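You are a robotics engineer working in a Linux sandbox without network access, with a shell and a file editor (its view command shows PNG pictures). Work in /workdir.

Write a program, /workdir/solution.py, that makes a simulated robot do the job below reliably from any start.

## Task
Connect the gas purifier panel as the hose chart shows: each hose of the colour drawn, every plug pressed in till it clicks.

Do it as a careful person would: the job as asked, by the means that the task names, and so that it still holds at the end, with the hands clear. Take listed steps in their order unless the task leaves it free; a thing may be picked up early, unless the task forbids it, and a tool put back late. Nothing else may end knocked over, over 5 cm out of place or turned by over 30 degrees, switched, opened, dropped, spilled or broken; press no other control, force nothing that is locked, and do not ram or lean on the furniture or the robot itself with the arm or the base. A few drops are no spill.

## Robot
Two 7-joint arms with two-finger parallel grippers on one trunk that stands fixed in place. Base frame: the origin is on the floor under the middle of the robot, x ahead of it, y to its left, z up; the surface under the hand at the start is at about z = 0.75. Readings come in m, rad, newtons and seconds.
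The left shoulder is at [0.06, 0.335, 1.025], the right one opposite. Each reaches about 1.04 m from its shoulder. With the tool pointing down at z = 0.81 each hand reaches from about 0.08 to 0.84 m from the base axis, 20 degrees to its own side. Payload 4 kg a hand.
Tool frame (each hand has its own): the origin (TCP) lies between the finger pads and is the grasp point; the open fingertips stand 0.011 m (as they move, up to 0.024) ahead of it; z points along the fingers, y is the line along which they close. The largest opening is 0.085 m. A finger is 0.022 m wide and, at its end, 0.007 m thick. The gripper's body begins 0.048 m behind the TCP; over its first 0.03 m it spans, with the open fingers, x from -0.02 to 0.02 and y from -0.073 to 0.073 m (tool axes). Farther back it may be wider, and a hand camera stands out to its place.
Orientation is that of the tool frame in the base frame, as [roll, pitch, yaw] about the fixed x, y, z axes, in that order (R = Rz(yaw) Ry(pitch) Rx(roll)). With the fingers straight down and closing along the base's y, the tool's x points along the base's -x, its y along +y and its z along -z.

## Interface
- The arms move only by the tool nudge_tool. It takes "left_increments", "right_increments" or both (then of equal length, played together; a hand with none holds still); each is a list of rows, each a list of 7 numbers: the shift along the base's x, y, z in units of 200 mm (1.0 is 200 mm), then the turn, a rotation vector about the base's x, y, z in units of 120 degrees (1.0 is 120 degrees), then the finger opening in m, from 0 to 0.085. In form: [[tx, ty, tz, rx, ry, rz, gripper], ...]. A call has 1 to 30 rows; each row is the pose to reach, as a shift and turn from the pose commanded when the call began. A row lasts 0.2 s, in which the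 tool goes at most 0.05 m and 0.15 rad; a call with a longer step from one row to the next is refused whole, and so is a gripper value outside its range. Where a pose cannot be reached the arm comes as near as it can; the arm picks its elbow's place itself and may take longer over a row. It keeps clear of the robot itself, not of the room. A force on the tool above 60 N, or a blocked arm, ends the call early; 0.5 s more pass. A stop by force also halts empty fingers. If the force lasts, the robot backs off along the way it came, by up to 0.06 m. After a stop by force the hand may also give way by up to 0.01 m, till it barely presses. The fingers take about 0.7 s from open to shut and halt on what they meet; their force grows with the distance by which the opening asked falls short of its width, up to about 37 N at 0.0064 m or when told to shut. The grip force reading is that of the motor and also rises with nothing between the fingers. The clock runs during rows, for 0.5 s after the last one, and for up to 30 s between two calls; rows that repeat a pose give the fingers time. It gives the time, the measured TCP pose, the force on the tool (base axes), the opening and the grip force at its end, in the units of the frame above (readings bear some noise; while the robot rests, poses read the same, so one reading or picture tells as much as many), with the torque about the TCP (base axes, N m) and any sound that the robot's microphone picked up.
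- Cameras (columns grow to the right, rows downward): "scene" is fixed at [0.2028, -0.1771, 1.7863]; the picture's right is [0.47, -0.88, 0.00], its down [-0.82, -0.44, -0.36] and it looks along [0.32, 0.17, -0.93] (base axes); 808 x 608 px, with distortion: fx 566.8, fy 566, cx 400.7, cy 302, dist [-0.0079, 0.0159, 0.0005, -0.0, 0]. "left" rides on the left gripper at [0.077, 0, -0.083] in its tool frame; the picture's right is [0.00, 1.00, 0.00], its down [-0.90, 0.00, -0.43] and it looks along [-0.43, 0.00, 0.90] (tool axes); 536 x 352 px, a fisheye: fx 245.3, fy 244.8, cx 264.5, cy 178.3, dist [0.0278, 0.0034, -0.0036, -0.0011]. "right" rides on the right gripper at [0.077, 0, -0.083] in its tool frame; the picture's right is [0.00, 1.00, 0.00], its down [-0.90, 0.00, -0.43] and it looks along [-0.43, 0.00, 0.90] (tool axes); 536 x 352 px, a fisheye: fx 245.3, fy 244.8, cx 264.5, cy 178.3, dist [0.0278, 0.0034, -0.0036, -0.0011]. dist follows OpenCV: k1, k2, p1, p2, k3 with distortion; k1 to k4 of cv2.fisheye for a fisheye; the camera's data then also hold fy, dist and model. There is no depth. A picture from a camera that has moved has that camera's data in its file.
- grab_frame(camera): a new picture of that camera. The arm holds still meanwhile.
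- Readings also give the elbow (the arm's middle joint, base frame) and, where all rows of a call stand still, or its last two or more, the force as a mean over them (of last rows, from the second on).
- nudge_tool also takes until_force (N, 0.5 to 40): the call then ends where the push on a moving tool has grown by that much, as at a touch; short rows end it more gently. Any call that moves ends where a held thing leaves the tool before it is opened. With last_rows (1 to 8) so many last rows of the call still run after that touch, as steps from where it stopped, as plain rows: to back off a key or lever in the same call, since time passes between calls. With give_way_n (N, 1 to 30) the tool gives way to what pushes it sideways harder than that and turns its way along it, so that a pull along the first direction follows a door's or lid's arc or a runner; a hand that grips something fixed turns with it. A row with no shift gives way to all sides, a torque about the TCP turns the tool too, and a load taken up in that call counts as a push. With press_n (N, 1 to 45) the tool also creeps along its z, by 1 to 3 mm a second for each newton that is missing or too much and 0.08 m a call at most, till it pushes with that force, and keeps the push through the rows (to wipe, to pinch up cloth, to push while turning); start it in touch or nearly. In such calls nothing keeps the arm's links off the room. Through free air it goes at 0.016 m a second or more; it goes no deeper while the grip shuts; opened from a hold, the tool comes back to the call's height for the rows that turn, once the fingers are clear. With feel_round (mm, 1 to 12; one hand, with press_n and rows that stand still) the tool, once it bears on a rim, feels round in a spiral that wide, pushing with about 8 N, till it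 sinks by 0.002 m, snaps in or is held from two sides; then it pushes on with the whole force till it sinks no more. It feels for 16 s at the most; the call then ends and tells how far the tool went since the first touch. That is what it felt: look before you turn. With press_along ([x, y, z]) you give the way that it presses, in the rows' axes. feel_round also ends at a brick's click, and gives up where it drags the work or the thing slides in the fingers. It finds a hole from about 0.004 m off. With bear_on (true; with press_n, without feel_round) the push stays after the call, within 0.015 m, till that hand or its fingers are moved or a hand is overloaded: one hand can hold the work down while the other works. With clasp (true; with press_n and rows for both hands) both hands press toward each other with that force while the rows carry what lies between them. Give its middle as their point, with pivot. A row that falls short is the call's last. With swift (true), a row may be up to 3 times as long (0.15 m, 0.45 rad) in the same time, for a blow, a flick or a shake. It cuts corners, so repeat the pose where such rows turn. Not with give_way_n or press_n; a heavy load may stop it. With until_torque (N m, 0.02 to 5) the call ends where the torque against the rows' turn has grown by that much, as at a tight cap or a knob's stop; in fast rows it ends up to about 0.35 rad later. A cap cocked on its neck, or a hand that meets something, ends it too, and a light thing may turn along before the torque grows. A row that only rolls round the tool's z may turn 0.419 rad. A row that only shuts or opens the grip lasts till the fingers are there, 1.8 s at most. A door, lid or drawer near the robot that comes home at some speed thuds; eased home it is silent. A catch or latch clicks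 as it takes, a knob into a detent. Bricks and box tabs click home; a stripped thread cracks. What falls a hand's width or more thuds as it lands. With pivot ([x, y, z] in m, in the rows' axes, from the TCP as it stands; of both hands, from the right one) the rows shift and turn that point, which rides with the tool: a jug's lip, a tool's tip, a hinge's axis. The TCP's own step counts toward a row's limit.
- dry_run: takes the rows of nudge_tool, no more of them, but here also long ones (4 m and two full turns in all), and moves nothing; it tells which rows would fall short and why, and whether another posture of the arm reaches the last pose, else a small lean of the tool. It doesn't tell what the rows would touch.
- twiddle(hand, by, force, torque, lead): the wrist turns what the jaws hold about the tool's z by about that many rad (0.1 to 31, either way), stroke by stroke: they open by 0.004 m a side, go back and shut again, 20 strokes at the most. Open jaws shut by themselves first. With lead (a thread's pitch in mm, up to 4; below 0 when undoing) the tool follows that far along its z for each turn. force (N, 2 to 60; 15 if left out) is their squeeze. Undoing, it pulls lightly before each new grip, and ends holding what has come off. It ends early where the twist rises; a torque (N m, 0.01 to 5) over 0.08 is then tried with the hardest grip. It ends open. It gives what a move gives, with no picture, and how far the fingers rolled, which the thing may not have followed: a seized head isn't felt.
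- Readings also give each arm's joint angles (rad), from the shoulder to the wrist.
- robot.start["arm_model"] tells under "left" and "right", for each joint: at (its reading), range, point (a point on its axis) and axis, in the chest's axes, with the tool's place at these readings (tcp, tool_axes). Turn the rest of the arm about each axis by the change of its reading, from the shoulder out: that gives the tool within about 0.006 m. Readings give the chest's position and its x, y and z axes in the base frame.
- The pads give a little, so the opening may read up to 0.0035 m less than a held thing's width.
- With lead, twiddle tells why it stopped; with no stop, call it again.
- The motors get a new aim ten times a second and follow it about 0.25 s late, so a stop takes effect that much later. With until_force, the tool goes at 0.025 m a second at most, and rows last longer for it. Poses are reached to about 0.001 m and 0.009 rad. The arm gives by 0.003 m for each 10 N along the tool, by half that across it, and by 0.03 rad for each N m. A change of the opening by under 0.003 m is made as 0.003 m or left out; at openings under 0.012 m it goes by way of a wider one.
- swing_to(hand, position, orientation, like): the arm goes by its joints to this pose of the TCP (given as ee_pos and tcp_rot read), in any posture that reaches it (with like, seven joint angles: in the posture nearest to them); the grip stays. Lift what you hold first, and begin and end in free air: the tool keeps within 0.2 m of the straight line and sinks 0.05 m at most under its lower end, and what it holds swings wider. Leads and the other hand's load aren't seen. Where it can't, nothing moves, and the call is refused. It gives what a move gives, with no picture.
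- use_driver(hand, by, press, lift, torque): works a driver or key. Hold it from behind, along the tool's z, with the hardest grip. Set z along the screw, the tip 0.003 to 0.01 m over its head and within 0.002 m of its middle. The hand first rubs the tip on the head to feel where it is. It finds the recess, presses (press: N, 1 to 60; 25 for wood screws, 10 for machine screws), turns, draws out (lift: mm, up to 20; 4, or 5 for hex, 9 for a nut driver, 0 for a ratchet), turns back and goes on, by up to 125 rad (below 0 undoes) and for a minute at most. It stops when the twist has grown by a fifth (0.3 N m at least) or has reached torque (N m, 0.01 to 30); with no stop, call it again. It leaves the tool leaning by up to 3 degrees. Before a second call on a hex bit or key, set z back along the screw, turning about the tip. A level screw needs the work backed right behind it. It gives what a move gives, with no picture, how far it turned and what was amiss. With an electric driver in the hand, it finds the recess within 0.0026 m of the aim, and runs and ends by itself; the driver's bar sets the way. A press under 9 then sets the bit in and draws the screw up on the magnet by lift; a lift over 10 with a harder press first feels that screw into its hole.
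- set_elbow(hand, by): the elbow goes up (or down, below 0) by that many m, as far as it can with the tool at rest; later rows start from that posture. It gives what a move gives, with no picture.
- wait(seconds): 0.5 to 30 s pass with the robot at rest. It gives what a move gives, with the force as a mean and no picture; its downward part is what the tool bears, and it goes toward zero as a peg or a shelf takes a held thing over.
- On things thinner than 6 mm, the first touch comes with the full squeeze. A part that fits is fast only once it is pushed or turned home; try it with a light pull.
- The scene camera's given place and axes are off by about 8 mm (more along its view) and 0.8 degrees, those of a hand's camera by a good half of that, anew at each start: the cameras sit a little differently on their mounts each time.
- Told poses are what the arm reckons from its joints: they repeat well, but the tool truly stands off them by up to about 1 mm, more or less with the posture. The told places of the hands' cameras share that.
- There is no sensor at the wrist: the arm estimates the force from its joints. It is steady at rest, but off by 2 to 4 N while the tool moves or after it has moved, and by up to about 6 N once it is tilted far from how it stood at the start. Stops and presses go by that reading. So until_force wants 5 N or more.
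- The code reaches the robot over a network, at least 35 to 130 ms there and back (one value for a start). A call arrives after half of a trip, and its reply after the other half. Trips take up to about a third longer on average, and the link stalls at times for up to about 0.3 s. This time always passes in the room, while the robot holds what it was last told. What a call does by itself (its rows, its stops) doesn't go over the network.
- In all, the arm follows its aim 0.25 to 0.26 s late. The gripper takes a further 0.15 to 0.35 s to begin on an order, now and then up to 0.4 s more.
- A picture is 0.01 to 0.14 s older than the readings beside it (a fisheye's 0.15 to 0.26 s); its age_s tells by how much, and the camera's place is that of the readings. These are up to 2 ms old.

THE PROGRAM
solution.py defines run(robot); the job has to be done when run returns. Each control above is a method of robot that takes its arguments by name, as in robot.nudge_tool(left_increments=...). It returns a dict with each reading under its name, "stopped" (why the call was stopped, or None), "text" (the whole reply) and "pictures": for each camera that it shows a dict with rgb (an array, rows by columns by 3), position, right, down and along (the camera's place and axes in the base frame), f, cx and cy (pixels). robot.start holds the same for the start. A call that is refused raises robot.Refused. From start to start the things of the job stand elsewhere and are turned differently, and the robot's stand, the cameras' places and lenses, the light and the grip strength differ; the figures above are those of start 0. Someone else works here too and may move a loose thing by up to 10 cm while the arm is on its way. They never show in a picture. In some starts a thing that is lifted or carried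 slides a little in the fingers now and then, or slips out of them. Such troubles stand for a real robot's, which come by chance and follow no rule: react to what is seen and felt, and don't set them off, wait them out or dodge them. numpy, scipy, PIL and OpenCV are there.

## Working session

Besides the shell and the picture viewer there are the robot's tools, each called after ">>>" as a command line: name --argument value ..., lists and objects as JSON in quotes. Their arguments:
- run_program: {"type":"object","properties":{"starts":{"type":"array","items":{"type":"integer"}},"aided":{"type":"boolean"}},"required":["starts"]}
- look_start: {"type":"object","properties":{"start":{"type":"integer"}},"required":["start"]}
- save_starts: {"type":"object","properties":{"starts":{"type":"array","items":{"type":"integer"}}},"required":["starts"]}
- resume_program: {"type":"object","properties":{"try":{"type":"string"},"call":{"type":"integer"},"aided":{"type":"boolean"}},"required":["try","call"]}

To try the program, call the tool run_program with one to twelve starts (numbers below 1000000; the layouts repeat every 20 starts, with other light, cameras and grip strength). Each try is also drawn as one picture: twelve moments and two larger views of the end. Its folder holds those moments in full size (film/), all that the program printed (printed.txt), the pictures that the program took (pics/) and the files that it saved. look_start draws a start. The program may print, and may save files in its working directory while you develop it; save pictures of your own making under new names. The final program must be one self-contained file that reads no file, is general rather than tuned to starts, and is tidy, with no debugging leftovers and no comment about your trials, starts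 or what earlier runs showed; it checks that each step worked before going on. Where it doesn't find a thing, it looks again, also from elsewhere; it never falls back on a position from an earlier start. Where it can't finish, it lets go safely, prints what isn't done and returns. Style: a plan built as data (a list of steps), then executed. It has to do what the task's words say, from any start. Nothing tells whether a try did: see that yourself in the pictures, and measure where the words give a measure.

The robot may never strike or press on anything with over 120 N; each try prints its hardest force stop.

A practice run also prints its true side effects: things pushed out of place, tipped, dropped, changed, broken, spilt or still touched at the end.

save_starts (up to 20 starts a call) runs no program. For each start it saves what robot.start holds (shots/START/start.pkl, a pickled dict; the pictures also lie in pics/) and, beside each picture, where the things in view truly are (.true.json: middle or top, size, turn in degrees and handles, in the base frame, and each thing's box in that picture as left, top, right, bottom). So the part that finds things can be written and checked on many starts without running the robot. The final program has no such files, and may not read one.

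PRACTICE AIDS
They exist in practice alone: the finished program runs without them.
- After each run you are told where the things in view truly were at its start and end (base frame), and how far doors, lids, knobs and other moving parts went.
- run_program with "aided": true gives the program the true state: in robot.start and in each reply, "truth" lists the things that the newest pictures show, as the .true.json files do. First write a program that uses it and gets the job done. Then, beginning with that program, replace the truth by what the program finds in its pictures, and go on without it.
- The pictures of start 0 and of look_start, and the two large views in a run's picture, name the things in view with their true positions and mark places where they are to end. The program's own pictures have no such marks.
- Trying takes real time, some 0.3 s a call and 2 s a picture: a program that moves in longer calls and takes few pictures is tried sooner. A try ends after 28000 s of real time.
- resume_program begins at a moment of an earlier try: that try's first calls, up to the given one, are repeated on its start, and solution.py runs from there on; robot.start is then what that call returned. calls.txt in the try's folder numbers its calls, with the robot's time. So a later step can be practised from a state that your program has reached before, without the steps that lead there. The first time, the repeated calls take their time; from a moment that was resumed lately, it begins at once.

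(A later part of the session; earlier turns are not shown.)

```bash
cd /workdir && cat src/d_job.py | head -420
```

```text
# ---------------------------------------------------------------- the job

class Job:
    GRIP_AT = np.array([0.002, 0.0, 0.02])      # where a caught plug's middle lies in the tool frame
    CATCH_HEIGHT = 0.985                        # well above the arches of hoses that are plugged in
    PRESS = 26                                  # N
    YIELD = 1.5                                 # degrees that the hand tips over under that force
    TROUBLES = 10                               # how many are put up with before a hose is laid down again
    FUMBLES = 3                                 # how often the fingers may miss before a hose is taken by its cord
    OVERHUNG = ("HYDROGEN", "FUEL")             # sockets that their neighbours' hoses arch over
    ASKEW = Plug(GRIP_AT, heading(0), None)     # a plug that lies across the fingers, unfit for plugging in
    # Ways to catch a plug, tried in turn, since a bent hose may be in the hand's way: how the hose is turned first
    # (0 not, 1 the short way, 2 the long way), and the angle between the plug and the fingers that catch it.
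    CATCHES = [(0, 35), (0, 42), (1, 37), (2, 37)]
    # Poses for looking with both hands: ahead of the robot, aside of the panel, height, azimuth and tilt.
    TABLE_LOOKS = [(0.45, 0.22, 0.99, 180, 0), (0.68, 0.24, 0.98, 180, 0), (0.55, 0.36, 0.98, 180, 0),
                   (0.38, 0.11, 0.99, 180, 0), (0.60, 0.11, 0.99, 180, 0)]

    def __init__(self, robot):
        self.rig = Rig(robot)
        self.panel = self.station = None
        self.lying = {colour: [] for colour in COLOURS}
        self.held = dict.fromkeys(HANDS)
        self.seated = {}
        self.fumbled = self.missed = 0
        self.laid_at = np.zeros(2)

    def socket(self, name):
        return on_panel(self.panel, SOCKETS[name])

    # ---- moving about

    def holds(self, hand):
        return 0.010 < self.rig.width(hand) < 0.0185

    def holding(self):
        """The hands that still hold a plug."""
        for hand in HANDS:
            if not self.holds(hand):
                self.held[hand] = None
        return [hand for hand in HANDS if self.held[hand] is not None]

    def angle(self, hand):
        """Degrees from a hand's fingers toward its camera's side to where the held plug points."""
        return np.degrees(np.arctan2(self.held[hand].axis[0], self.held[hand].axis[2]))

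    def askew(self, hand):
        return self.angle(hand) > 55

    def go(self, *legs, **options):
        """Move the hands. It is a trouble if they have lost a plug or do not arrive."""
        before = [hand for hand in HANDS if self.held[hand] is not None]
        arrived = self.rig.move(*legs, **options)
        if self.holding() != before:
            raise Trouble("a plug slipped out of the fingers")
        if not arrived:
            raise Trouble(f"a hand did not get to its place ({self.rig.reading['stopped'] or 'out of reach'})")

    def rest_pose(self, hand):
        return np.array([0.44, self.panel[1] + SIDE[hand] * 0.22, 1.02]), lean(SIDE[hand] * 150, 20), 0.05

    def rise(self, tethered):
        """Take the hands up from whatever they are near, but no higher than a hose that is plugged in allows."""
        holding, leg = self.holding(), {}
        for hand in HANDS:
            position, rot = self.rig.pose(hand)
            height = 0.98 if holding != [hand] else 0.89 if tethered else 1.14
            if position[2] < height - 0.01:
                leg[hand] = (position + 0.02 * rot[:, 0] * [1, 1, 0] + (height - position[2]) * UP, None, None)
        if leg:
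            self.rig.move(leg, step=0.025)

    def untwist(self):
        for hand in HANDS:
            if not self.holds(hand) and self.rig.twisted(hand):
                note("untwist", hand, self.rig.reading[hand + "_joint angles"])
                self.rig.move({hand: self.rest_pose(hand)})
                if self.rig.twisted(hand):
                    self.rig.swing(hand, *self.rest_pose(hand)[:2])

    # ---- looking round

    def look_from(self, ahead, aside, height, azimuth, tilt):
        self.go({hand: (np.array([ahead, self.panel[1] + side * aside, height]), lean(side * azimuth, tilt), 0.085)
                 for hand, side in SIDE.items()}, rest=2)
        return [self.rig.look(hand) for hand in HANDS]

    def take_posture(self):
        """Bring the wrists round so that the hand cameras ride on the robot's side and look ahead."""
        for hand, side in SIDE.items():
            places = np.array([(0.44, 0.27, 1.03), (0.50, 0.33, 1.08), (0.40, 0.36, 1.10)]) * [1, side, 1]
            if not any(self.rig.swing(hand, place, lean(180, 0)) for place in places):
                raise Trouble(f"the {hand} arm does not get into its working posture")

    def survey(self):
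        """Find the panel, calibrate the cameras on its sockets and find the hoses."""
        rig = self.rig
        for closer in (0.0, 0.03, -0.03):
            self.panel = np.zeros(4)
            views = self.look_from(0.48 + closer, 0.13 - closer / 2, 0.99 - closer, 180, 0)
            self.panel, fit = find_panel(views, {})
            note("panel", self.panel, fit)
            if fit < 0.3:
                continue
            views += self.look_from(*self.TABLE_LOOKS[0]) + self.look_from(*self.TABLE_LOOKS[1])
            views += self.look_from(self.panel[0], 0.12, 0.93, 105, 30)
            views += self.look_from(self.panel[0] + 0.01, 0.12, 0.90, 175, 28)
            found = calibrate(views, self.panel)
            if found is not None:
                break
        else:
            raise Trouble("the panel is not to be seen")
        self.panel, rig.mount = found
        views = [view.mounted(rig.mount[view.hand]) for view in views]
        for hand in HANDS:
            rig.white[hand] = white_of([view for view in views if view.hand == hand], self.panel)
        for view in views:
            view.rgb = view.rgb / rig.white[view.hand]
        for colour in COLOURS:
            self.lying[colour] = self.choices(views[:6], colour)
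            note("choices", colour, [plug.place.round(3).tolist() for plug in self.lying[colour]])
        self.station = np.array([0.43, 0.5 * self.panel[1], self.CATCH_HEIGHT])

    def follow_panel(self, views):
        """Find the panel anew, since it stands loose. True if it has been shifted."""
        rough, fit = find_panel(views, self.seated)
        free = self.open_ends(SOCKETS)
        found = refine_panel(views, rough, free, self.panel[3]) if fit > 0.2 else None
        note("follow", rough, fit, found, self.panel)
        if found is None or all(np.linalg.norm(on_panel(found, SOCKETS[name]) - self.socket(name)) < 0.003
                                for name in free):
            return False
        self.panel = found
        return True

    def finger_room(self, plug):
        """The place along a plug on the table where the fingers get down beside the panel, or None."""
        fingers = np.array([along * plug.axis + across * np.cross(UP, plug.axis)
                            for along in (-0.013, 0, 0.013) for across in (-0.027, -0.012, 0.012, 0.027)])
        places = [plug.place + shift * plug.axis for shift in (0, 0.005, -0.005, 0.01, -0.01, 0.016, -0.016)]
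        return next((place for place in places if panel_gap(self.panel, place + fingers).min() > 0.002), None)

    def loose_plugs(self, view, colour, radius):
        """The plugs of a colour that lie on the table or the panel in a view, each with how awkward it is to take."""
        found = []
        for level in (0.0, PANEL_HEIGHT):
            for plug in lying_plugs(view, colour, TABLE_Z + level + PLUG_RADIUS, radius):
                (ahead, aside), gap = panel_place(self.panel, plug.place), panel_gap(self.panel, plug.place)
                sight = unit(plug.place - view.position)
                seated = [self.socket(name) + PLUG_HALF * UP - plug.place for name in self.seated]
                if any(np.linalg.norm(np.cross(sight, way)) < 0.014 for way in seated):
                    continue
                if gap > 0.005 if level else self.finger_room(plug) is None:
                    continue
                by_panel = 0.8 + (abs(aside) < 0.08) if level else 15 * max(0.0, 0.055 - gap)
                by_chart = 2 * max(0.0, 0.29 - abs(aside)) if ahead > 0.09 else 0.0
                found.append((crowding(view, plug) + by_panel + by_chart - plug.place[0], plug))
        return found

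    def choices(self, views, colour):
        """The loose plugs of a colour that two views agree on, the one to take first in front."""
        found = [(np.linalg.norm(plug.place - view.position), cost, plug)
                 for view in views for cost, plug in self.loose_plugs(view, colour, 0.24)
                 if any(confirms(other, colour, plug) for other in views if other is not view)]
        chosen = []
        for _, cost, plug in sorted(found, key=lambda item: item[0]):
            if all(np.linalg.norm(plug.place - other.place) > 0.012 for _, other in chosen):
                chosen.append((cost + (np.linalg.norm(plug.place[:2] - self.laid_at) < 0.05), plug))
        return [plug for _, plug in sorted(chosen, key=lambda item: item[0])]

    def search(self, colour):
        """Look over the table again, from one place after another, till a plug of the colour shows that can be had."""
        views = self.look_from(*self.TABLE_LOOKS[0])
        self.follow_panel(views)
        for pose in self.TABLE_LOOKS[1:]:
            views += self.look_from(*pose)
            if self.fumbled < self.FUMBLES:
                self.lying[colour] = self.choices(views, colour)
            if self.lying[colour]:
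                return
        self.fumbled = 0
        cord = lying_cord(views, colour, self.panel)
        note("cord", cord)
        if cord is not None:
            self.rearrange(cord)
        raise Trouble(f"no {colour} plug lies free")

    def inspect(self):
        """Look at the panel: a socket that shows as free is not connected, whatever was heard."""
        self.untwist()
        views = self.look_from(self.panel[0] - 0.04, 0.13, 0.98, 180, 0)
        for name, colour in list(self.seated.items()):
            socket = self.socket(name)
            if any(find_socket(view, socket, 0.002) is not None
                   and view.sample(view.tint(colour), socket[None])[0] < 0.3 for view in views):
                print(f"the plug has come out of {name}")
                del self.seated[name]

    # ---- taking a hose off the table

    def pick_pose(self, hand, plug, above, opening=None):
        """The pose that takes a lying plug, with the camera on the side that the plug points to."""
        for tilt in range(0, 31, 3):
            rot = lean(bearing(plug.axis), tilt if plug.axis[0] < 0.3 else -tilt)
            position = plug.place - 0.018 * rot[:, 2]
            position[2] = plug.place[2] - 0.005 - 0.023 * rot[2, 2] + 0.011 * abs(rot[2, 0])
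            if self.rig.arms[hand].reaches(position + 0.08 * UP, rot):
                break
        return position + above * UP, rot, opening

    def taker(self, plug):
        """The hand for a lying plug, and the plug as it is to be taken: the wrong way round only if no wrist rolls far
        enough, since a hose that leaves the fingers on the camera's side gets kinked."""
        aside = plug.place[1] - self.station[1]
        hands = HANDS if aside > 0 else HANDS[::-1]
        for hand in hands if abs(aside) < 0.12 else hands[:1]:
            joints = self.rig.arms[hand].solve(*self.pick_pose(hand, plug, 0.05)[:2], 60)
            if plug.axis[0] < -0.6 or joints is not None and abs(joints[6]) < 2.7:
                return hand, plug
        return hands[0], plug._replace(axis=-plug.axis)

    def hover(self, plug):
        """Bring a hand over something that lies, and the other one out of the way. Gives what `taker` gives."""
        hand, plug = self.taker(plug)
        self.rise(False)
        self.go({hand: self.pick_pose(hand, plug, 0.2, 0.05), OTHER[hand]: self.rest_pose(OTHER[hand])},
                {hand: self.pick_pose(hand, plug, 0.09)}, rest=2)
        return hand, plug

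    def pinch(self, hand, plug):
        """Come down gently round something that lies, and shut the fingers."""
        rig = self.rig
        self.go({hand: self.pick_pose(hand, plug, 0.06, 0.023)}, {hand: self.pick_pose(hand, plug, 0.045)}, step=0.02)
        rig.move({hand: self.pick_pose(hand, plug, 0)}, step=0.005, until_force=12)
        if rig.pose(hand)[0][2] > self.pick_pose(hand, plug, 0.008)[0][2]:
            raise Trouble("something is in the way of the fingers")
        rig.grip(hand, 0)

    def fetch(self, colour):
        """Take a hose of the colour by one plug, and lift it till it hangs free."""
        if not self.lying[colour]:
            self.search(colour)
        hand, seen = self.hover(self.lying[colour].pop(0))
        self.fumbled += 1
        near = [(cost + 5 * apart, plug) for cost, plug in self.loose_plugs(self.rig.look(hand), colour, 0.12)
                for apart in [np.linalg.norm(plug.place - seen.place)]
                if apart < (0.035 if plug.match[0] > 0.9 else 0.012)]
        if not near:
            self.lying[colour] = []
            raise Trouble(f"the {colour} plug is no longer where it was")
        plug = min(near, key=lambda item: item[0])[1]
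        note("lying", plug, None, round(bearing(plug.axis)), round(bearing(seen.axis)))
        if plug.axis @ seen.axis < 0.8:
            hand, plug = self.hover(plug)
        place = self.finger_room(plug)
        self.pinch(hand, plug if place is None else plug._replace(place=place))
        if not self.holds(hand):
            self.rig.grip(hand, 0.03)
            raise Trouble(f"the fingers missed the {colour} plug")
        self.held[hand] = self.ASKEW
        self.lying[colour] = [other for other in self.lying[colour] if np.linalg.norm(other.place - plug.place) > 0.055]
        self.fumbled = self.missed = 0
        self.lift(hand, plug)

    def rearrange(self, cord):
        """Take a hose by its cord and lay it out afresh."""
        hand, cord = self.hover(cord._replace(place=cord.place + 0.004 * UP))
        self.pinch(hand, cord)
        note("pinched", self.rig.width(hand))
        self.lift(hand, cord)
        self.lay_out([hand])

    def lift(self, hand, plug):
        """Lift a plug till its hose hangs free. A hose that may run under the panel is drawn out first."""
        start, way = self.rig.pose(hand)[0], plug.axis * -np.sign(plug.axis[0])
        gap, gap_behind = panel_gap(self.panel, [plug.place, plug.place - 0.1 * way])
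        if not (self.draw_up(hand, start, way, 0.08 if gap_behind < min(0.025, gap - 0.01) else 0.0)
                or gap < 0.15 and self.draw_from_under(hand, start, way)):
            self.lower({hand: start + 0.01 * UP})
            raise Trouble("the hose is caught")
        x, y, _ = self.rig.pose(hand)[0]
        top = np.array([max(x + 0.02, 0.42), y, 1.15])
        front = np.array([self.station[0], y, self.station[2] + 0.245])
        self.go({hand: (top, lean(SIDE[hand] * 165, 28), None)}, {hand: (front, lean(SIDE[hand] * 130, 25), None)},
                step=0.035)

    def draw_up(self, hand, start, way, length):
        """Draw a hose so far along the table and then up, gently. False if it holds back."""
        low = start + way * np.clip(start[0] - 0.3, 0, length) + 0.03 * UP
        high = np.array([min(low[0], 0.7), low[1], 1.06])
        self.rig.move({hand: (low, None, None)}, {hand: (high, None, None)}, until_force=8)
        note("lifted", length, self.rig.reading["stopped"])
        return not self.rig.reading["stopped"] or self.rig.width(hand) < 0.001

    def draw_from_under(self, hand, start, way):
        """Tip the panel up a little by its front cartridge, and draw out the hose trapped there. True if it came."""
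        rig, other, free = self.rig, OTHER[hand], False
        place, rot = on_panel(self.panel, FRONT_CARTRIDGE), lean(SIDE[other] * 90 + np.degrees(self.panel[3]), 0)
        rig.move({hand: (start + 0.01 * UP, None, None)}, until_force=15)
        rig.move({other: (place + 0.2 * UP, rot, 0.04)})
        if rig.move({other: (place + 0.026 * UP, rot, None)}, until_force=10):
            rig.grip(other, 0)
            rig.move({other: (place + 0.045 * UP, None, None)}, step=0.003)
            free = self.draw_up(hand, start, way, 0.12)
            rig.move({other: (place, None, None)}, step=0.002, until_force=20)
            rig.grip(other, 0.04)
        rig.move({other: (place + 0.2 * UP, None, None)}, {other: self.rest_pose(other)})
        return free

    def lay_out(self, hands):
        """Lay a hose down along the free strip of table in front of the panel, to be taken by its other end next."""
        free = np.array([max(0.31, self.panel[0] - 0.21), self.station[1], 0.79])
        aside, above = (0.09, 0.19) if len(hands) == 2 else (-0.06, 0.36)
        self.rig.move({hand: (free + [0, SIDE[hand] * aside, above], lean(SIDE[hand] * 90, 20), None)
                       for hand in hands})
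        self.lower({hand: free + [0, SIDE[hand] * 0.1, 0] for hand in hands})
        self.laid_at = free[:2] + [0, SIDE[hands[0]] * 0.1]

    def lower(self, places):
        """Lower what the hands hold, let go of it and rise."""
        self.rig.move({hand: (place, None, None) for hand, place in places.items()}, step=0.02, until_force=15)
        for hand in places:
            self.rig.grip(hand, 0.05)
        self.rise(False)

    def put_down(self, tethered):
        holding = self.holding()
        if holding and tethered:
            self.lower({hand: np.r_[self.rig.pose(hand)[0][:2], 0.85] for hand in holding})
        elif holding:
            self.lay_out(holding)

    # ---- getting both plugs upright into the hands

    def hang_pose(self, hand, roll=0.0, droop=None):
        """Where to hold a hose, turned by `roll`, so that its free plug hangs at the station, `droop` from the hand."""
        if droop is None:
            aside, below = (0.074, 0.245) if self.askew(hand) else (0.051, 0.215)
            droop = -aside * heading(SIDE[hand] * 110) - below * UP
        return self.station - turn(UP * roll) @ droop, lean(SIDE[hand] * 115, 28) @ turn(-UP * roll), None

    def watch_pose(self, hand, aside, above=0.05):
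        return self.station + [0.13, SIDE[hand] * aside, above], lean(SIDE[hand] * 88, 40), 0.05

    def catch_pose(self, hand, plug, tilt, back):
        for azimuth in (100, 90, 80, 70, 60):
            rot = lean(SIDE[hand] * azimuth, tilt, plug.axis)
            position = plug.place - rot @ self.GRIP_AT
            out = unit(rot[:, 0] - plug.axis * (rot[:, 0] @ plug.axis))
            out[2] = max(out[2], -0.1)
            if self.rig.arms[hand].stretch(position + 0.12 * out, rot) > Arm.CRAMPED:
                break
        return position + back * out, rot, None

    def hook_pose(self, plug, back):
        """For a plug on a hooked hose: the hand comes from the pin's side and takes it across the fingers."""
        rot = lean(bearing(plug.axis), np.clip(90 - slant(plug.axis), 28, 45))
        return plug.place - rot @ self.GRIP_AT + back * heading(bearing(plug.axis)), rot, None

    def still_view(self, colour, hand):
        """Wait till the hose has stopped swinging. Gives the hand's view of it."""
        self.rig.wait(4)
        view = self.rig.look(hand)
        for _ in range(5):
            self.rig.wait(0.7)
            before, view = view, self.rig.look(hand)
            note("still", np.sum(abs(cv2.GaussianBlur(view.tint(colour) - before.tint(colour), (0, 0), 1)) > 0.4))
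            if not has_moved(before, view, colour):
                break
            self.rig.wait(2)
            view = self.rig.look(hand)
        return view

    def watch(self, colour, hand, roll=0.0, droop=None):
        """Let the hose come to rest in the other hand. Gives two views and the plug that hangs in them."""
        rig, holder = self.rig, OTHER[hand]
        usual, rot, _ = self.hang_pose(holder, roll, droop)
        position = usual
        for attempt in range(1, 5):
            self.go({holder: (position, rot, None), hand: self.watch_pose(hand, 0.14)},
                    {hand: self.watch_pose(hand, 0.035)})
            views = [self.still_view(colour, hand), rig.look(holder)]
            plug = hanging_plug(views, colour, position)
            if plug is None or plug.match.min() < 0.65:
                self.go({hand: self.watch_pose(hand, 0.14, 0.09)}, rest=2)
                views[1] = rig.look(hand)
                plug = hanging_plug(views, colour, position)
            if plug is None:
                # The hose may lie over this hand, or hang out of sight toward the robot.
                rig.move({hand: self.watch_pose(hand, 0.3, 0.02)}, until_force=10)
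                position = usual + attempt * np.array([0.02, 0, 0.01])
            elif np.linalg.norm(plug.place - self.station) > 0.045:
                position = position + self.station - plug.place
            else:
                return views, plug
        self.put_down(False)
        raise Trouble(f"no {colour} plug is to be seen hanging")

    def within_grasp(self, hand, plug, tilt):
        """Whether the hand, to catch a plug, would lean neither into the other hand nor too low."""
        return 0.3 < -SIDE[hand] * self.catch_pose(hand, plug, tilt, 0)[1][1, 2] < 0.93

    def catch(self, colour, hand):
        """Take the plug that hangs from the other hand, so that its pin points out of the fingers."""
        side = SIDE[hand]
        turning, tilt = self.CATCHES[(self.missed + FORCE_WAY) % len(self.CATCHES)]
        self.missed += 1
        hooked, roll = max(50 - 5 * self.missed, 15), 0.0
        views, plug = self.watch(colour, hand)
        if slant(plug.axis) < hooked and (turning or not self.within_grasp(hand, plug, tilt)):
            note("hanging0", plug)
            # A plug that hangs aslant is turned to lean across the hand's way, not along it.
            rolls = sorted(wrap(np.radians(side * np.array([190, -10]) - bearing(plug.axis))), key=abs)
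            roll = np.clip(rolls[max(turning - 1, 0)], -1.7, 1.7)
            views, plug = self.watch(colour, hand, roll, plug.place - self.rig.pose(OTHER[hand])[0])
        if slant(plug.axis) > hooked:
            self.unhook(colour, hand, views, plug, roll)
            return
        note("hanging", plug)
```

```bash
cd /workdir && sed -n 420,740p src/d_job.py; cat fin.py; cat mk.sh; cat ed.py
```

```text
        note("hanging", plug)
        if not self.within_grasp(hand, plug, tilt):
            raise Trouble(f"the {colour} plug hangs aslant")
        self.seize(colour, hand, views, plug, lambda plug, back: self.catch_pose(hand, plug, tilt, back))
        self.missed = 0
        self.go({hand: (self.station + [0, side * 0.04, 0.04], lean(side * 105, 35), None),
                 OTHER[hand]: (self.station + [0, -side * 0.12, 0.17], lean(-side * 115, 28), None)})

    def unhook(self, colour, hand, views, plug, roll):
        """Turn a hooked hose till its pin points to the hand, take the plug, draw the hose straight and let it hang."""
        for most in (0.45, 0.55, 0.7, 0.7):
            note("hanging0", plug, None, round(bearing(plug.axis)), round(roll, 1))
            off = wrap(np.radians(SIDE[hand] * 120 - bearing(plug.axis)))
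            if abs(off) < most:
                self.seize(colour, hand, views, plug, self.hook_pose)
                self.straighten()
                self.let_hang(hand)
                return
            droop = turn(-UP * roll) @ (plug.place - self.rig.pose(OTHER[hand])[0])
            roll = np.clip(wrap(roll + off), -2.7, 2.7)
            views, plug = self.watch(colour, hand, roll, droop)
        raise Trouble(f"the {colour} plug hangs aslant")

    def straighten(self):
        """Draw the hose just taut, in line with both plugs: it keeps the bends that it has been given."""
        slope = sum(SIDE[hand] * 0.3 for hand in HANDS if self.askew(hand))
        middle, way = self.station + 0.07 * UP, np.array([0, np.cos(slope), np.sin(slope)])
        rots = {hand: lean(side * 90, np.clip(self.angle(hand) - 90 - side * np.degrees(slope), 0, 55))
                for hand, side in SIDE.items()}
        slack, taut = ({hand: (middle + side * half * way - rots[hand] @ self.GRIP_AT, rots[hand], None)
                        for hand, side in SIDE.items()} for half in (0.11, 0.16))
        self.go(slack, step=0.025)
        self.rig.move(taut, step=0.0008, until_force=5)
        note("taut", *[self.rig.reading[h + "_contact_force"] for h in HANDS], np.linalg.norm(self.rig.pose("left")[0] + rots["left"] @ self.GRIP_AT - self.rig.pose("right")[0] - rots["right"] @ self.GRIP_AT))
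        self.go(slack)

    def seize(self, colour, hand, views, plug, pose):
        """Bring the open fingers round a hanging plug and shut them; `pose` is the hand's, so far back from a plug."""
        self.go({hand: self.watch_pose(hand, 0.13)}, {hand: pose(plug, 0.12)})
        self.rig.ease(hand)
        try:
            self.go({hand: pose(plug, 0.045)}, rest=2)
            closer = refit_plug(views + [self.rig.look(hand)], colour, plug)
            note("hanging2", closer)
            if closer.match[-1] < 0.6 or closer.match.mean() < 0.65 or closer.axis @ plug.axis < 0:
                raise Trouble(f"the {colour} plug does not hang as it seemed to")
            plug = closer
            self.go({hand: pose(plug, 0)}, step=0.02, rest=2)
            self.close_on(colour, hand, plug)
        except Trouble:
            self.rig.move({hand: pose(plug, 0.12)})
            raise

    def close_on(self, colour, hand, plug):
        """Shut the fingers on a hanging plug if both cameras show it between them."""
        rig = self.rig
        position, rot = rig.pose(hand)
        between = fit_plug([rig.look(hand), rig.look(OTHER[hand])], colour, plug.place, plug.axis,
                           [0.005] * 3 + [0.02] * 3)
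        note("between", between, None, 1000 * rot.T @ (between.place - plug.place))
        if between.match[0] < 0.6 or np.linalg.norm(between.place - plug.place) > 0.004:
            raise Trouble(f"the {colour} plug gave way to the hand")
        rig.grip(hand, 0)
        aside = np.cross(plug.axis, np.cross(between.place - plug.place, plug.axis))
        place = rot.T @ (plug.place + 0.7 * aside - position)
        self.held[hand] = held = Plug(place * [1, 0, 1], unit(rot.T @ plug.axis * [1, 0, 1]), None)
        note("held", held, hand)
        if not self.holds(hand) or not (self.askew(hand) or abs(self.slide(colour, hand, held)) < 0.003):
            self.held[hand] = None
            rig.grip(hand, 0.05)
            raise Trouble(f"the fingers did not close well on the {colour} plug")

    def slide(self, colour, hand, held):
        """How far the plug in the fingers sits out of its place, toward its pin; infinite if it is turned."""
        view, (position, rot) = self.rig.look(hand), self.rig.pose(hand)
        place, axis = position + rot @ held.place, rot @ held.axis
        sight = unit(place - view.position)
        across = unit(axis - sight * (axis @ sight))
        plug = fit_plug([view], colour, place, axis, [0.005, 0.001, 0.006, 0.02, 0.02, 0.02],
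                        np.column_stack([sight, np.cross(across, sight), across]))
        slide = (plug.place - place) @ across / (axis @ across)
        note("slide", held, hand, f"slide {1000 * slide:.1f} far {1000 * (plug.place - place) @ sight:.1f}"
             f" match {plug.match[0]:.2f}")
        return slide if plug.match[0] > 0.5 else np.inf

    def let_hang(self, hand):
        """Let go of a plug, so that it hangs from the other hand."""
        side = SIDE[hand]
        low = self.station + [0, side * 0.09, 0.06]
        rot = lean(side * 105, np.clip(self.angle(hand) - 60, 30, 55))
        self.rig.move({OTHER[hand]: self.hang_pose(OTHER[hand]), hand: (low, rot, None)}, until_force=12)
        if len(self.holding()) < 2:
            raise Trouble("a plug slipped out of the fingers")
        self.rig.grip(hand, 0.05)
        self.held[hand] = None
        self.go({hand: (low + [-0.01, side * 0.07, 0.02], None, None)})

    # ---- plugging in

    def plug_pose(self, hand, socket, above, back=0.0, plug=None):
        """The pose that sets the held plug upright, its tip so far above and back from a socket.

        The hand leans to the side where there is free room for its camera.
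        """
        plug, arm = plug or self.held[hand], self.rig.arms[hand]
        ahead, aside = SOCKETS[socket] * np.array([1, SIDE[hand]])
        azimuths = (180,) if aside < 0 else (140, 180, 120) if aside < 0.1 else (140, 105) if ahead > 0 else (105,)
        tilt = np.degrees(np.arctan2(plug.axis[0], plug.axis[2])) - self.YIELD
        rot = max((lean(SIDE[hand] * azimuth + np.degrees(self.panel[3]), tilt) for azimuth in azimuths),
                  key=lambda rot: min(arm.stretch(self.socket(socket) + 0.03 * UP, rot), arm.CRAMPED))
        tip = self.socket(socket) + above * UP + back * unit(rot[:, 0] * [1, 1, 0])
        return tip - rot @ (plug.place + PLUG_TIP * plug.axis), rot, None

    def beside(self, hand, socket, above):
        """For a hand that holds the other end: out of the way of the work at a socket, with the hose slack."""
        if self.held[hand] is None:
            return {}
        return {hand: (self.socket(socket) + [0, SIDE[hand] * 0.16, above], lean(SIDE[hand] * 110, 35), None)}

    def approach(self, hand, socket, back):
        """Bring the held plug over a socket, and see that the socket is still there."""
        other = OTHER[hand]
        for _ in range(3):
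            self.go({hand: self.plug_pose(hand, socket, 0.07 if self.held[other] is None else 0.11, back),
                     **self.beside(other, socket, 0.17)}, rest=2)
            self.rig.ease(hand)
            view = self.rig.look(hand)
            if find_socket(view, self.socket(socket), 0.003) is not None:
                return
            if not self.follow_panel([view, self.rig.look(other)]):
                return

    def plug_in(self, colour, hand, socket):
        """Press the held plug into a socket till it clicks, and let go of it."""
        for spiral, back in ((7, 0.04 if socket in self.OVERHUNG else 0.0), (11, 0.04), (11, 0.05)):
            self.approach(hand, socket, back)
            self.go({hand: self.plug_pose(hand, socket, 0.014, back), **self.beside(OTHER[hand], socket, 0.09)},
                    step=0.03, rest=2)
            held = self.held[hand]
            slide = self.slide(colour, hand, held)
            if not -0.004 < slide < 0.007:
                self.held[hand] = self.ASKEW
                raise Trouble(f"the {colour} plug has shifted in the fingers")
            if abs(slide) > 0.002:
                self.held[hand] = held._replace(place=held.place + slide * held.axis)
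            if back:
                self.sweep(hand, socket, back)
            self.go({hand: self.plug_pose(hand, socket, 0.002)})
            if self.press_home(hand, socket, spiral):
                self.seated[socket] = colour
                self.press_after(hand, socket)
                self.let_go(hand, socket)
                return
            self.go({hand: self.plug_pose(hand, socket, 0.05)}, step=0.015)
        self.held[hand] = self.ASKEW
        raise Trouble(f"the plug did not click into {socket}")

    def sweep(self, hand, socket, back):
        """Bring the plug in low from the side: it pushes away a hose that would else get pinched under it."""
        legs = [{hand: self.plug_pose(hand, socket, 0.006, way)} for way in (back, -0.008)]
        if not self.rig.move(*legs, until_force=8):
            note("sweep stopped", self.rig.reading["stopped"])
            self.go({hand: (self.rig.pose(hand)[0] + 0.03 * UP, None, None)})
            self.go({hand: self.plug_pose(hand, socket, 0.03)})

    def depth(self, hand, socket):
        """How far the hand has sunk since the pin's tip was level with the socket."""
        return self.plug_pose(hand, socket, 0)[0][2] - self.rig.pose(hand)[0][2]

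    def press_home(self, hand, socket, spiral):
        """Feel for the socket and press; rock a plug that sticks halfway. True if it clicked."""
        rig = self.rig
        rig.press(hand, self.PRESS, feel_round=spiral)
        for degrees in (5, 4, -13, -5, 9):
            position, rot = rig.pose(hand)
            note("pressed", round(1000 * self.depth(hand, socket), 1), rig.reading.get("heard"))
            if rig.heard("snap") or not 0.004 < self.depth(hand, socket) < 0.016 or not self.holds(hand):
                break
            rig.press(hand, self.PRESS, rot[:, 1] * np.radians(degrees), pivot=list(self.socket(socket) - position))
        clicked = rig.heard("snap")
        rig.unload(hand)
        return clicked or rig.heard("snap")

    def press_after(self, hand, socket):
        """Press once more, since a plug clicks before it is quite home. Fingers that have slid down grip anew first."""
        slid = self.depth(hand, socket) - (PLUG_TIP - PLUG_HALF)
        if slid > 0.0015:
            self.rig.grip(hand, 0.022)
            self.rig.move({hand: (self.rig.pose(hand)[0] + (slid + 0.002) * UP, None, None)})
            self.rig.grip(hand, 0)
        self.rig.press(hand, self.PRESS)
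        self.rig.unload(hand)
        note("pressed-after", round(1000 * slid, 1), round(1000 * self.depth(hand, socket), 1))

    def let_go(self, hand, socket):
        """Open the fingers and back away, so that the hose slips out between them."""
        self.rig.grip(hand, 0.028)
        self.held[hand] = None
        position, rot = self.rig.pose(hand)
        position += rot[:, 1] * (rot[:, 1] @ (self.socket(socket) - position))
        out = unit(rot[:, 0] * [1, 1, 0])
        self.go({hand: (position + 0.025 * out + 0.012 * UP, None, None)}, step=0.02)
        for place in (position + 0.06 * out + 0.07 * UP, position + [-0.08, SIDE[hand] * 0.10, 0.16]):
            self.slip_out(hand, place, self.socket(socket) + 0.06 * UP)

    def slip_out(self, hand, place, slack):
        """Draw a hand back gently. If a loop of hose holds it, give way toward `slack` and tip the loop off."""
        for _ in range(3):
            self.rig.move({hand: (place, None, None)}, until_force=6)
            if not self.rig.reading["stopped"]:
                return
            note("hooked", self.rig.reading["stopped"], self.rig.reading[hand + "_contact_force"])
            position, rot = self.rig.pose(hand)
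            tip = min(0.25, np.radians(65 - slant(rot[:, 2])))
            self.rig.move({hand: (position + 0.01 * unit(slack - position), turn(-tip * rot[:, 1]) @ rot, None)})
        self.go({hand: (place, None, None)}, step=0.01)

    def unplug(self, hand, socket):
        """Pull a plug out again, so that the hose can be taken up afresh."""
        tilt = np.radians(35)
        plug = Plug(self.GRIP_AT, np.array([np.sin(tilt), 0, np.cos(tilt)]), None)
        off_cartridge = 0.001 * np.sign(SOCKETS[socket][1]) * heading(np.degrees(self.panel[3]) + 90)

        def leg(above, back):
            position, rot, _ = self.plug_pose(hand, socket, PLUG_HALF - PLUG_TIP + above, back, plug)
            return {hand: (position + off_cartridge, rot, 0.022)}

        other = OTHER[hand]
        self.go({**leg(0.15, 0.07), other: self.rest_pose(other), **self.beside(other, socket, 0.09)}, rest=2)
        self.rig.ease(hand)
        self.follow_panel([self.rig.look(hand)])
        self.go(leg(0.07, 0.06), leg(0.012, 0.025), step=0.02)
        self.go(leg(0, 0), step=0.005, until_force=15)
        self.rig.grip(hand, 0)
        if not self.holds(hand):
            self.rig.grip(hand, 0.025)
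            raise Trouble(f"the fingers missed the plug in {socket}")
        self.held[hand] = plug
        del self.seated[socket]
        self.rig.move({hand: (self.rig.pose(hand)[0] + 0.05 * UP, None, None)}, step=0.01)
        self.rise(False)

    # ---- one hose

    def advance(self, colour, ends):
        """Do next what the state of the hands and the hose calls for."""
        self.untwist()
        holding = self.holding()
        askew = [hand for hand in holding if self.askew(hand)]
        seated = [hand for hand in HANDS if ends[hand] in self.seated]
        if seated and holding and not askew:
            self.plug_in(colour, holding[0], ends[holding[0]])
        elif seated:
            self.unplug(seated[0], ends[seated[0]])
        elif not holding:
            self.fetch(colour)
        elif len(holding) == 1:
            self.catch(colour, OTHER[holding[0]])
        elif askew:
            self.let_hang(askew[0])
        else:
            first = min(HANDS, key=lambda hand: abs(SOCKETS[ends[hand]][1]))
            self.plug_in(colour, first, ends[first])

    def connect(self, colour, *sockets):
        """Join two sockets by a hose of the colour, unless they are joined."""
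        ends = dict(zip(HANDS, sorted(sockets, key=lambda name: -SOCKETS[name][1])))
        troubles = 0
        while self.open_ends(sockets) and troubles < self.TROUBLES:
            checkpoint(self)
            try:
                self.advance(colour, ends)
            except Exception as trouble:
                print(f"{sockets[0]} to {sockets[1]}: {trouble}")
                troubles += 1
                self.rise(len(self.open_ends(sockets)) == 1)
        self.put_down(len(self.open_ends(sockets)) == 1)

    def open_ends(self, sockets):
        return [name for name in sockets if name not in self.seated]

    def park(self):
        self.go({hand: self.rest_pose(hand) for hand in HANDS})


# The hose chart, from the far sockets to the near ones, so that the hands never reach over hoses that are plugged in.
CHART = [
    ("brown", "OXYGEN OUT", "CARRIER"),
    ("brown", "OXYGEN IN", "MOISTURE OUT"),
    ("brown", "HELIUM", "MOISTURE IN"),
    ("blue", "AIR", "DUST IN"),
    ("blue", "DUST OUT", "FLAME"),
    ("red", "CARBON OUT", "FUEL"),
    ("red", "HYDROGEN", "CARBON IN"),
]
# A step to connect does nothing where the hose is in already, so the repeats only make up for what is left open.
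PLAN = [
    (Job.take_posture,),
    (Job.survey,),
    *[(Job.connect, *hose) for hose in CHART for _ in range(2)],
    (Job.inspect,),
    *[(Job.connect, *hose) for hose in CHART],
    (Job.inspect,),
    (Job.park,),
]


def run(robot):
    job = Job(robot)
    for step, *arguments in PLAN:
        try:
            step(job, *arguments)
        except Exception as trouble:
            print(f"{step.__name__}: {trouble}")
            if job.station is None:
                break
    for colour, *sockets in CHART:
        if job.open_ends(sockets):
            print(f"not done: the {colour} hose from {sockets[0]} to {sockets[1]}")
"""build the clean program"""
import re,glob
s=''.join(open(f).read() for f in sorted(glob.glob('src/[a-d]_*.py')))
out=[];depth=0
for l in s.split('\n'):
    if depth or re.match(r'\s*(note|checkpoint)\(',l):
        depth+=l.count('(')-l.count(')'); continue
    out.append(l)
s='\n'.join(out).replace('(self.missed + FORCE_WAY)','self.missed')
open('solution.py','w').write(s)
print(len(out),'lines; long:',[i+1 for i,l in enumerate(out) if len(l)>120])
#!/bin/bash
# usage: mk.sh 'RESUME=("019_start6",55); STOP=3'
cd /workdir; (cat src/[a-d]_*.py src/rec.py src/dev.py; echo 'RESUME=STOP=EXPERIMENT=None; FORCE_WAY=CYCLE=0; MAXCALLS=750'; echo "$1") > solution.py; python3 -m py_compile solution.py
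def edit(p,pairs):
    s=open(p).read()
    for a,b in pairs:
        if isinstance(a,tuple):
            assert s.count(a[0])==1,a; i=s.index(a[0]); j=s.index(a[1],i); s=s[:i]+b+s[j:]
        else:
            assert s.count(a)==1,(a,s.count(a)); s=s.replace(a,b)
    open(p,'w').write(s)
```

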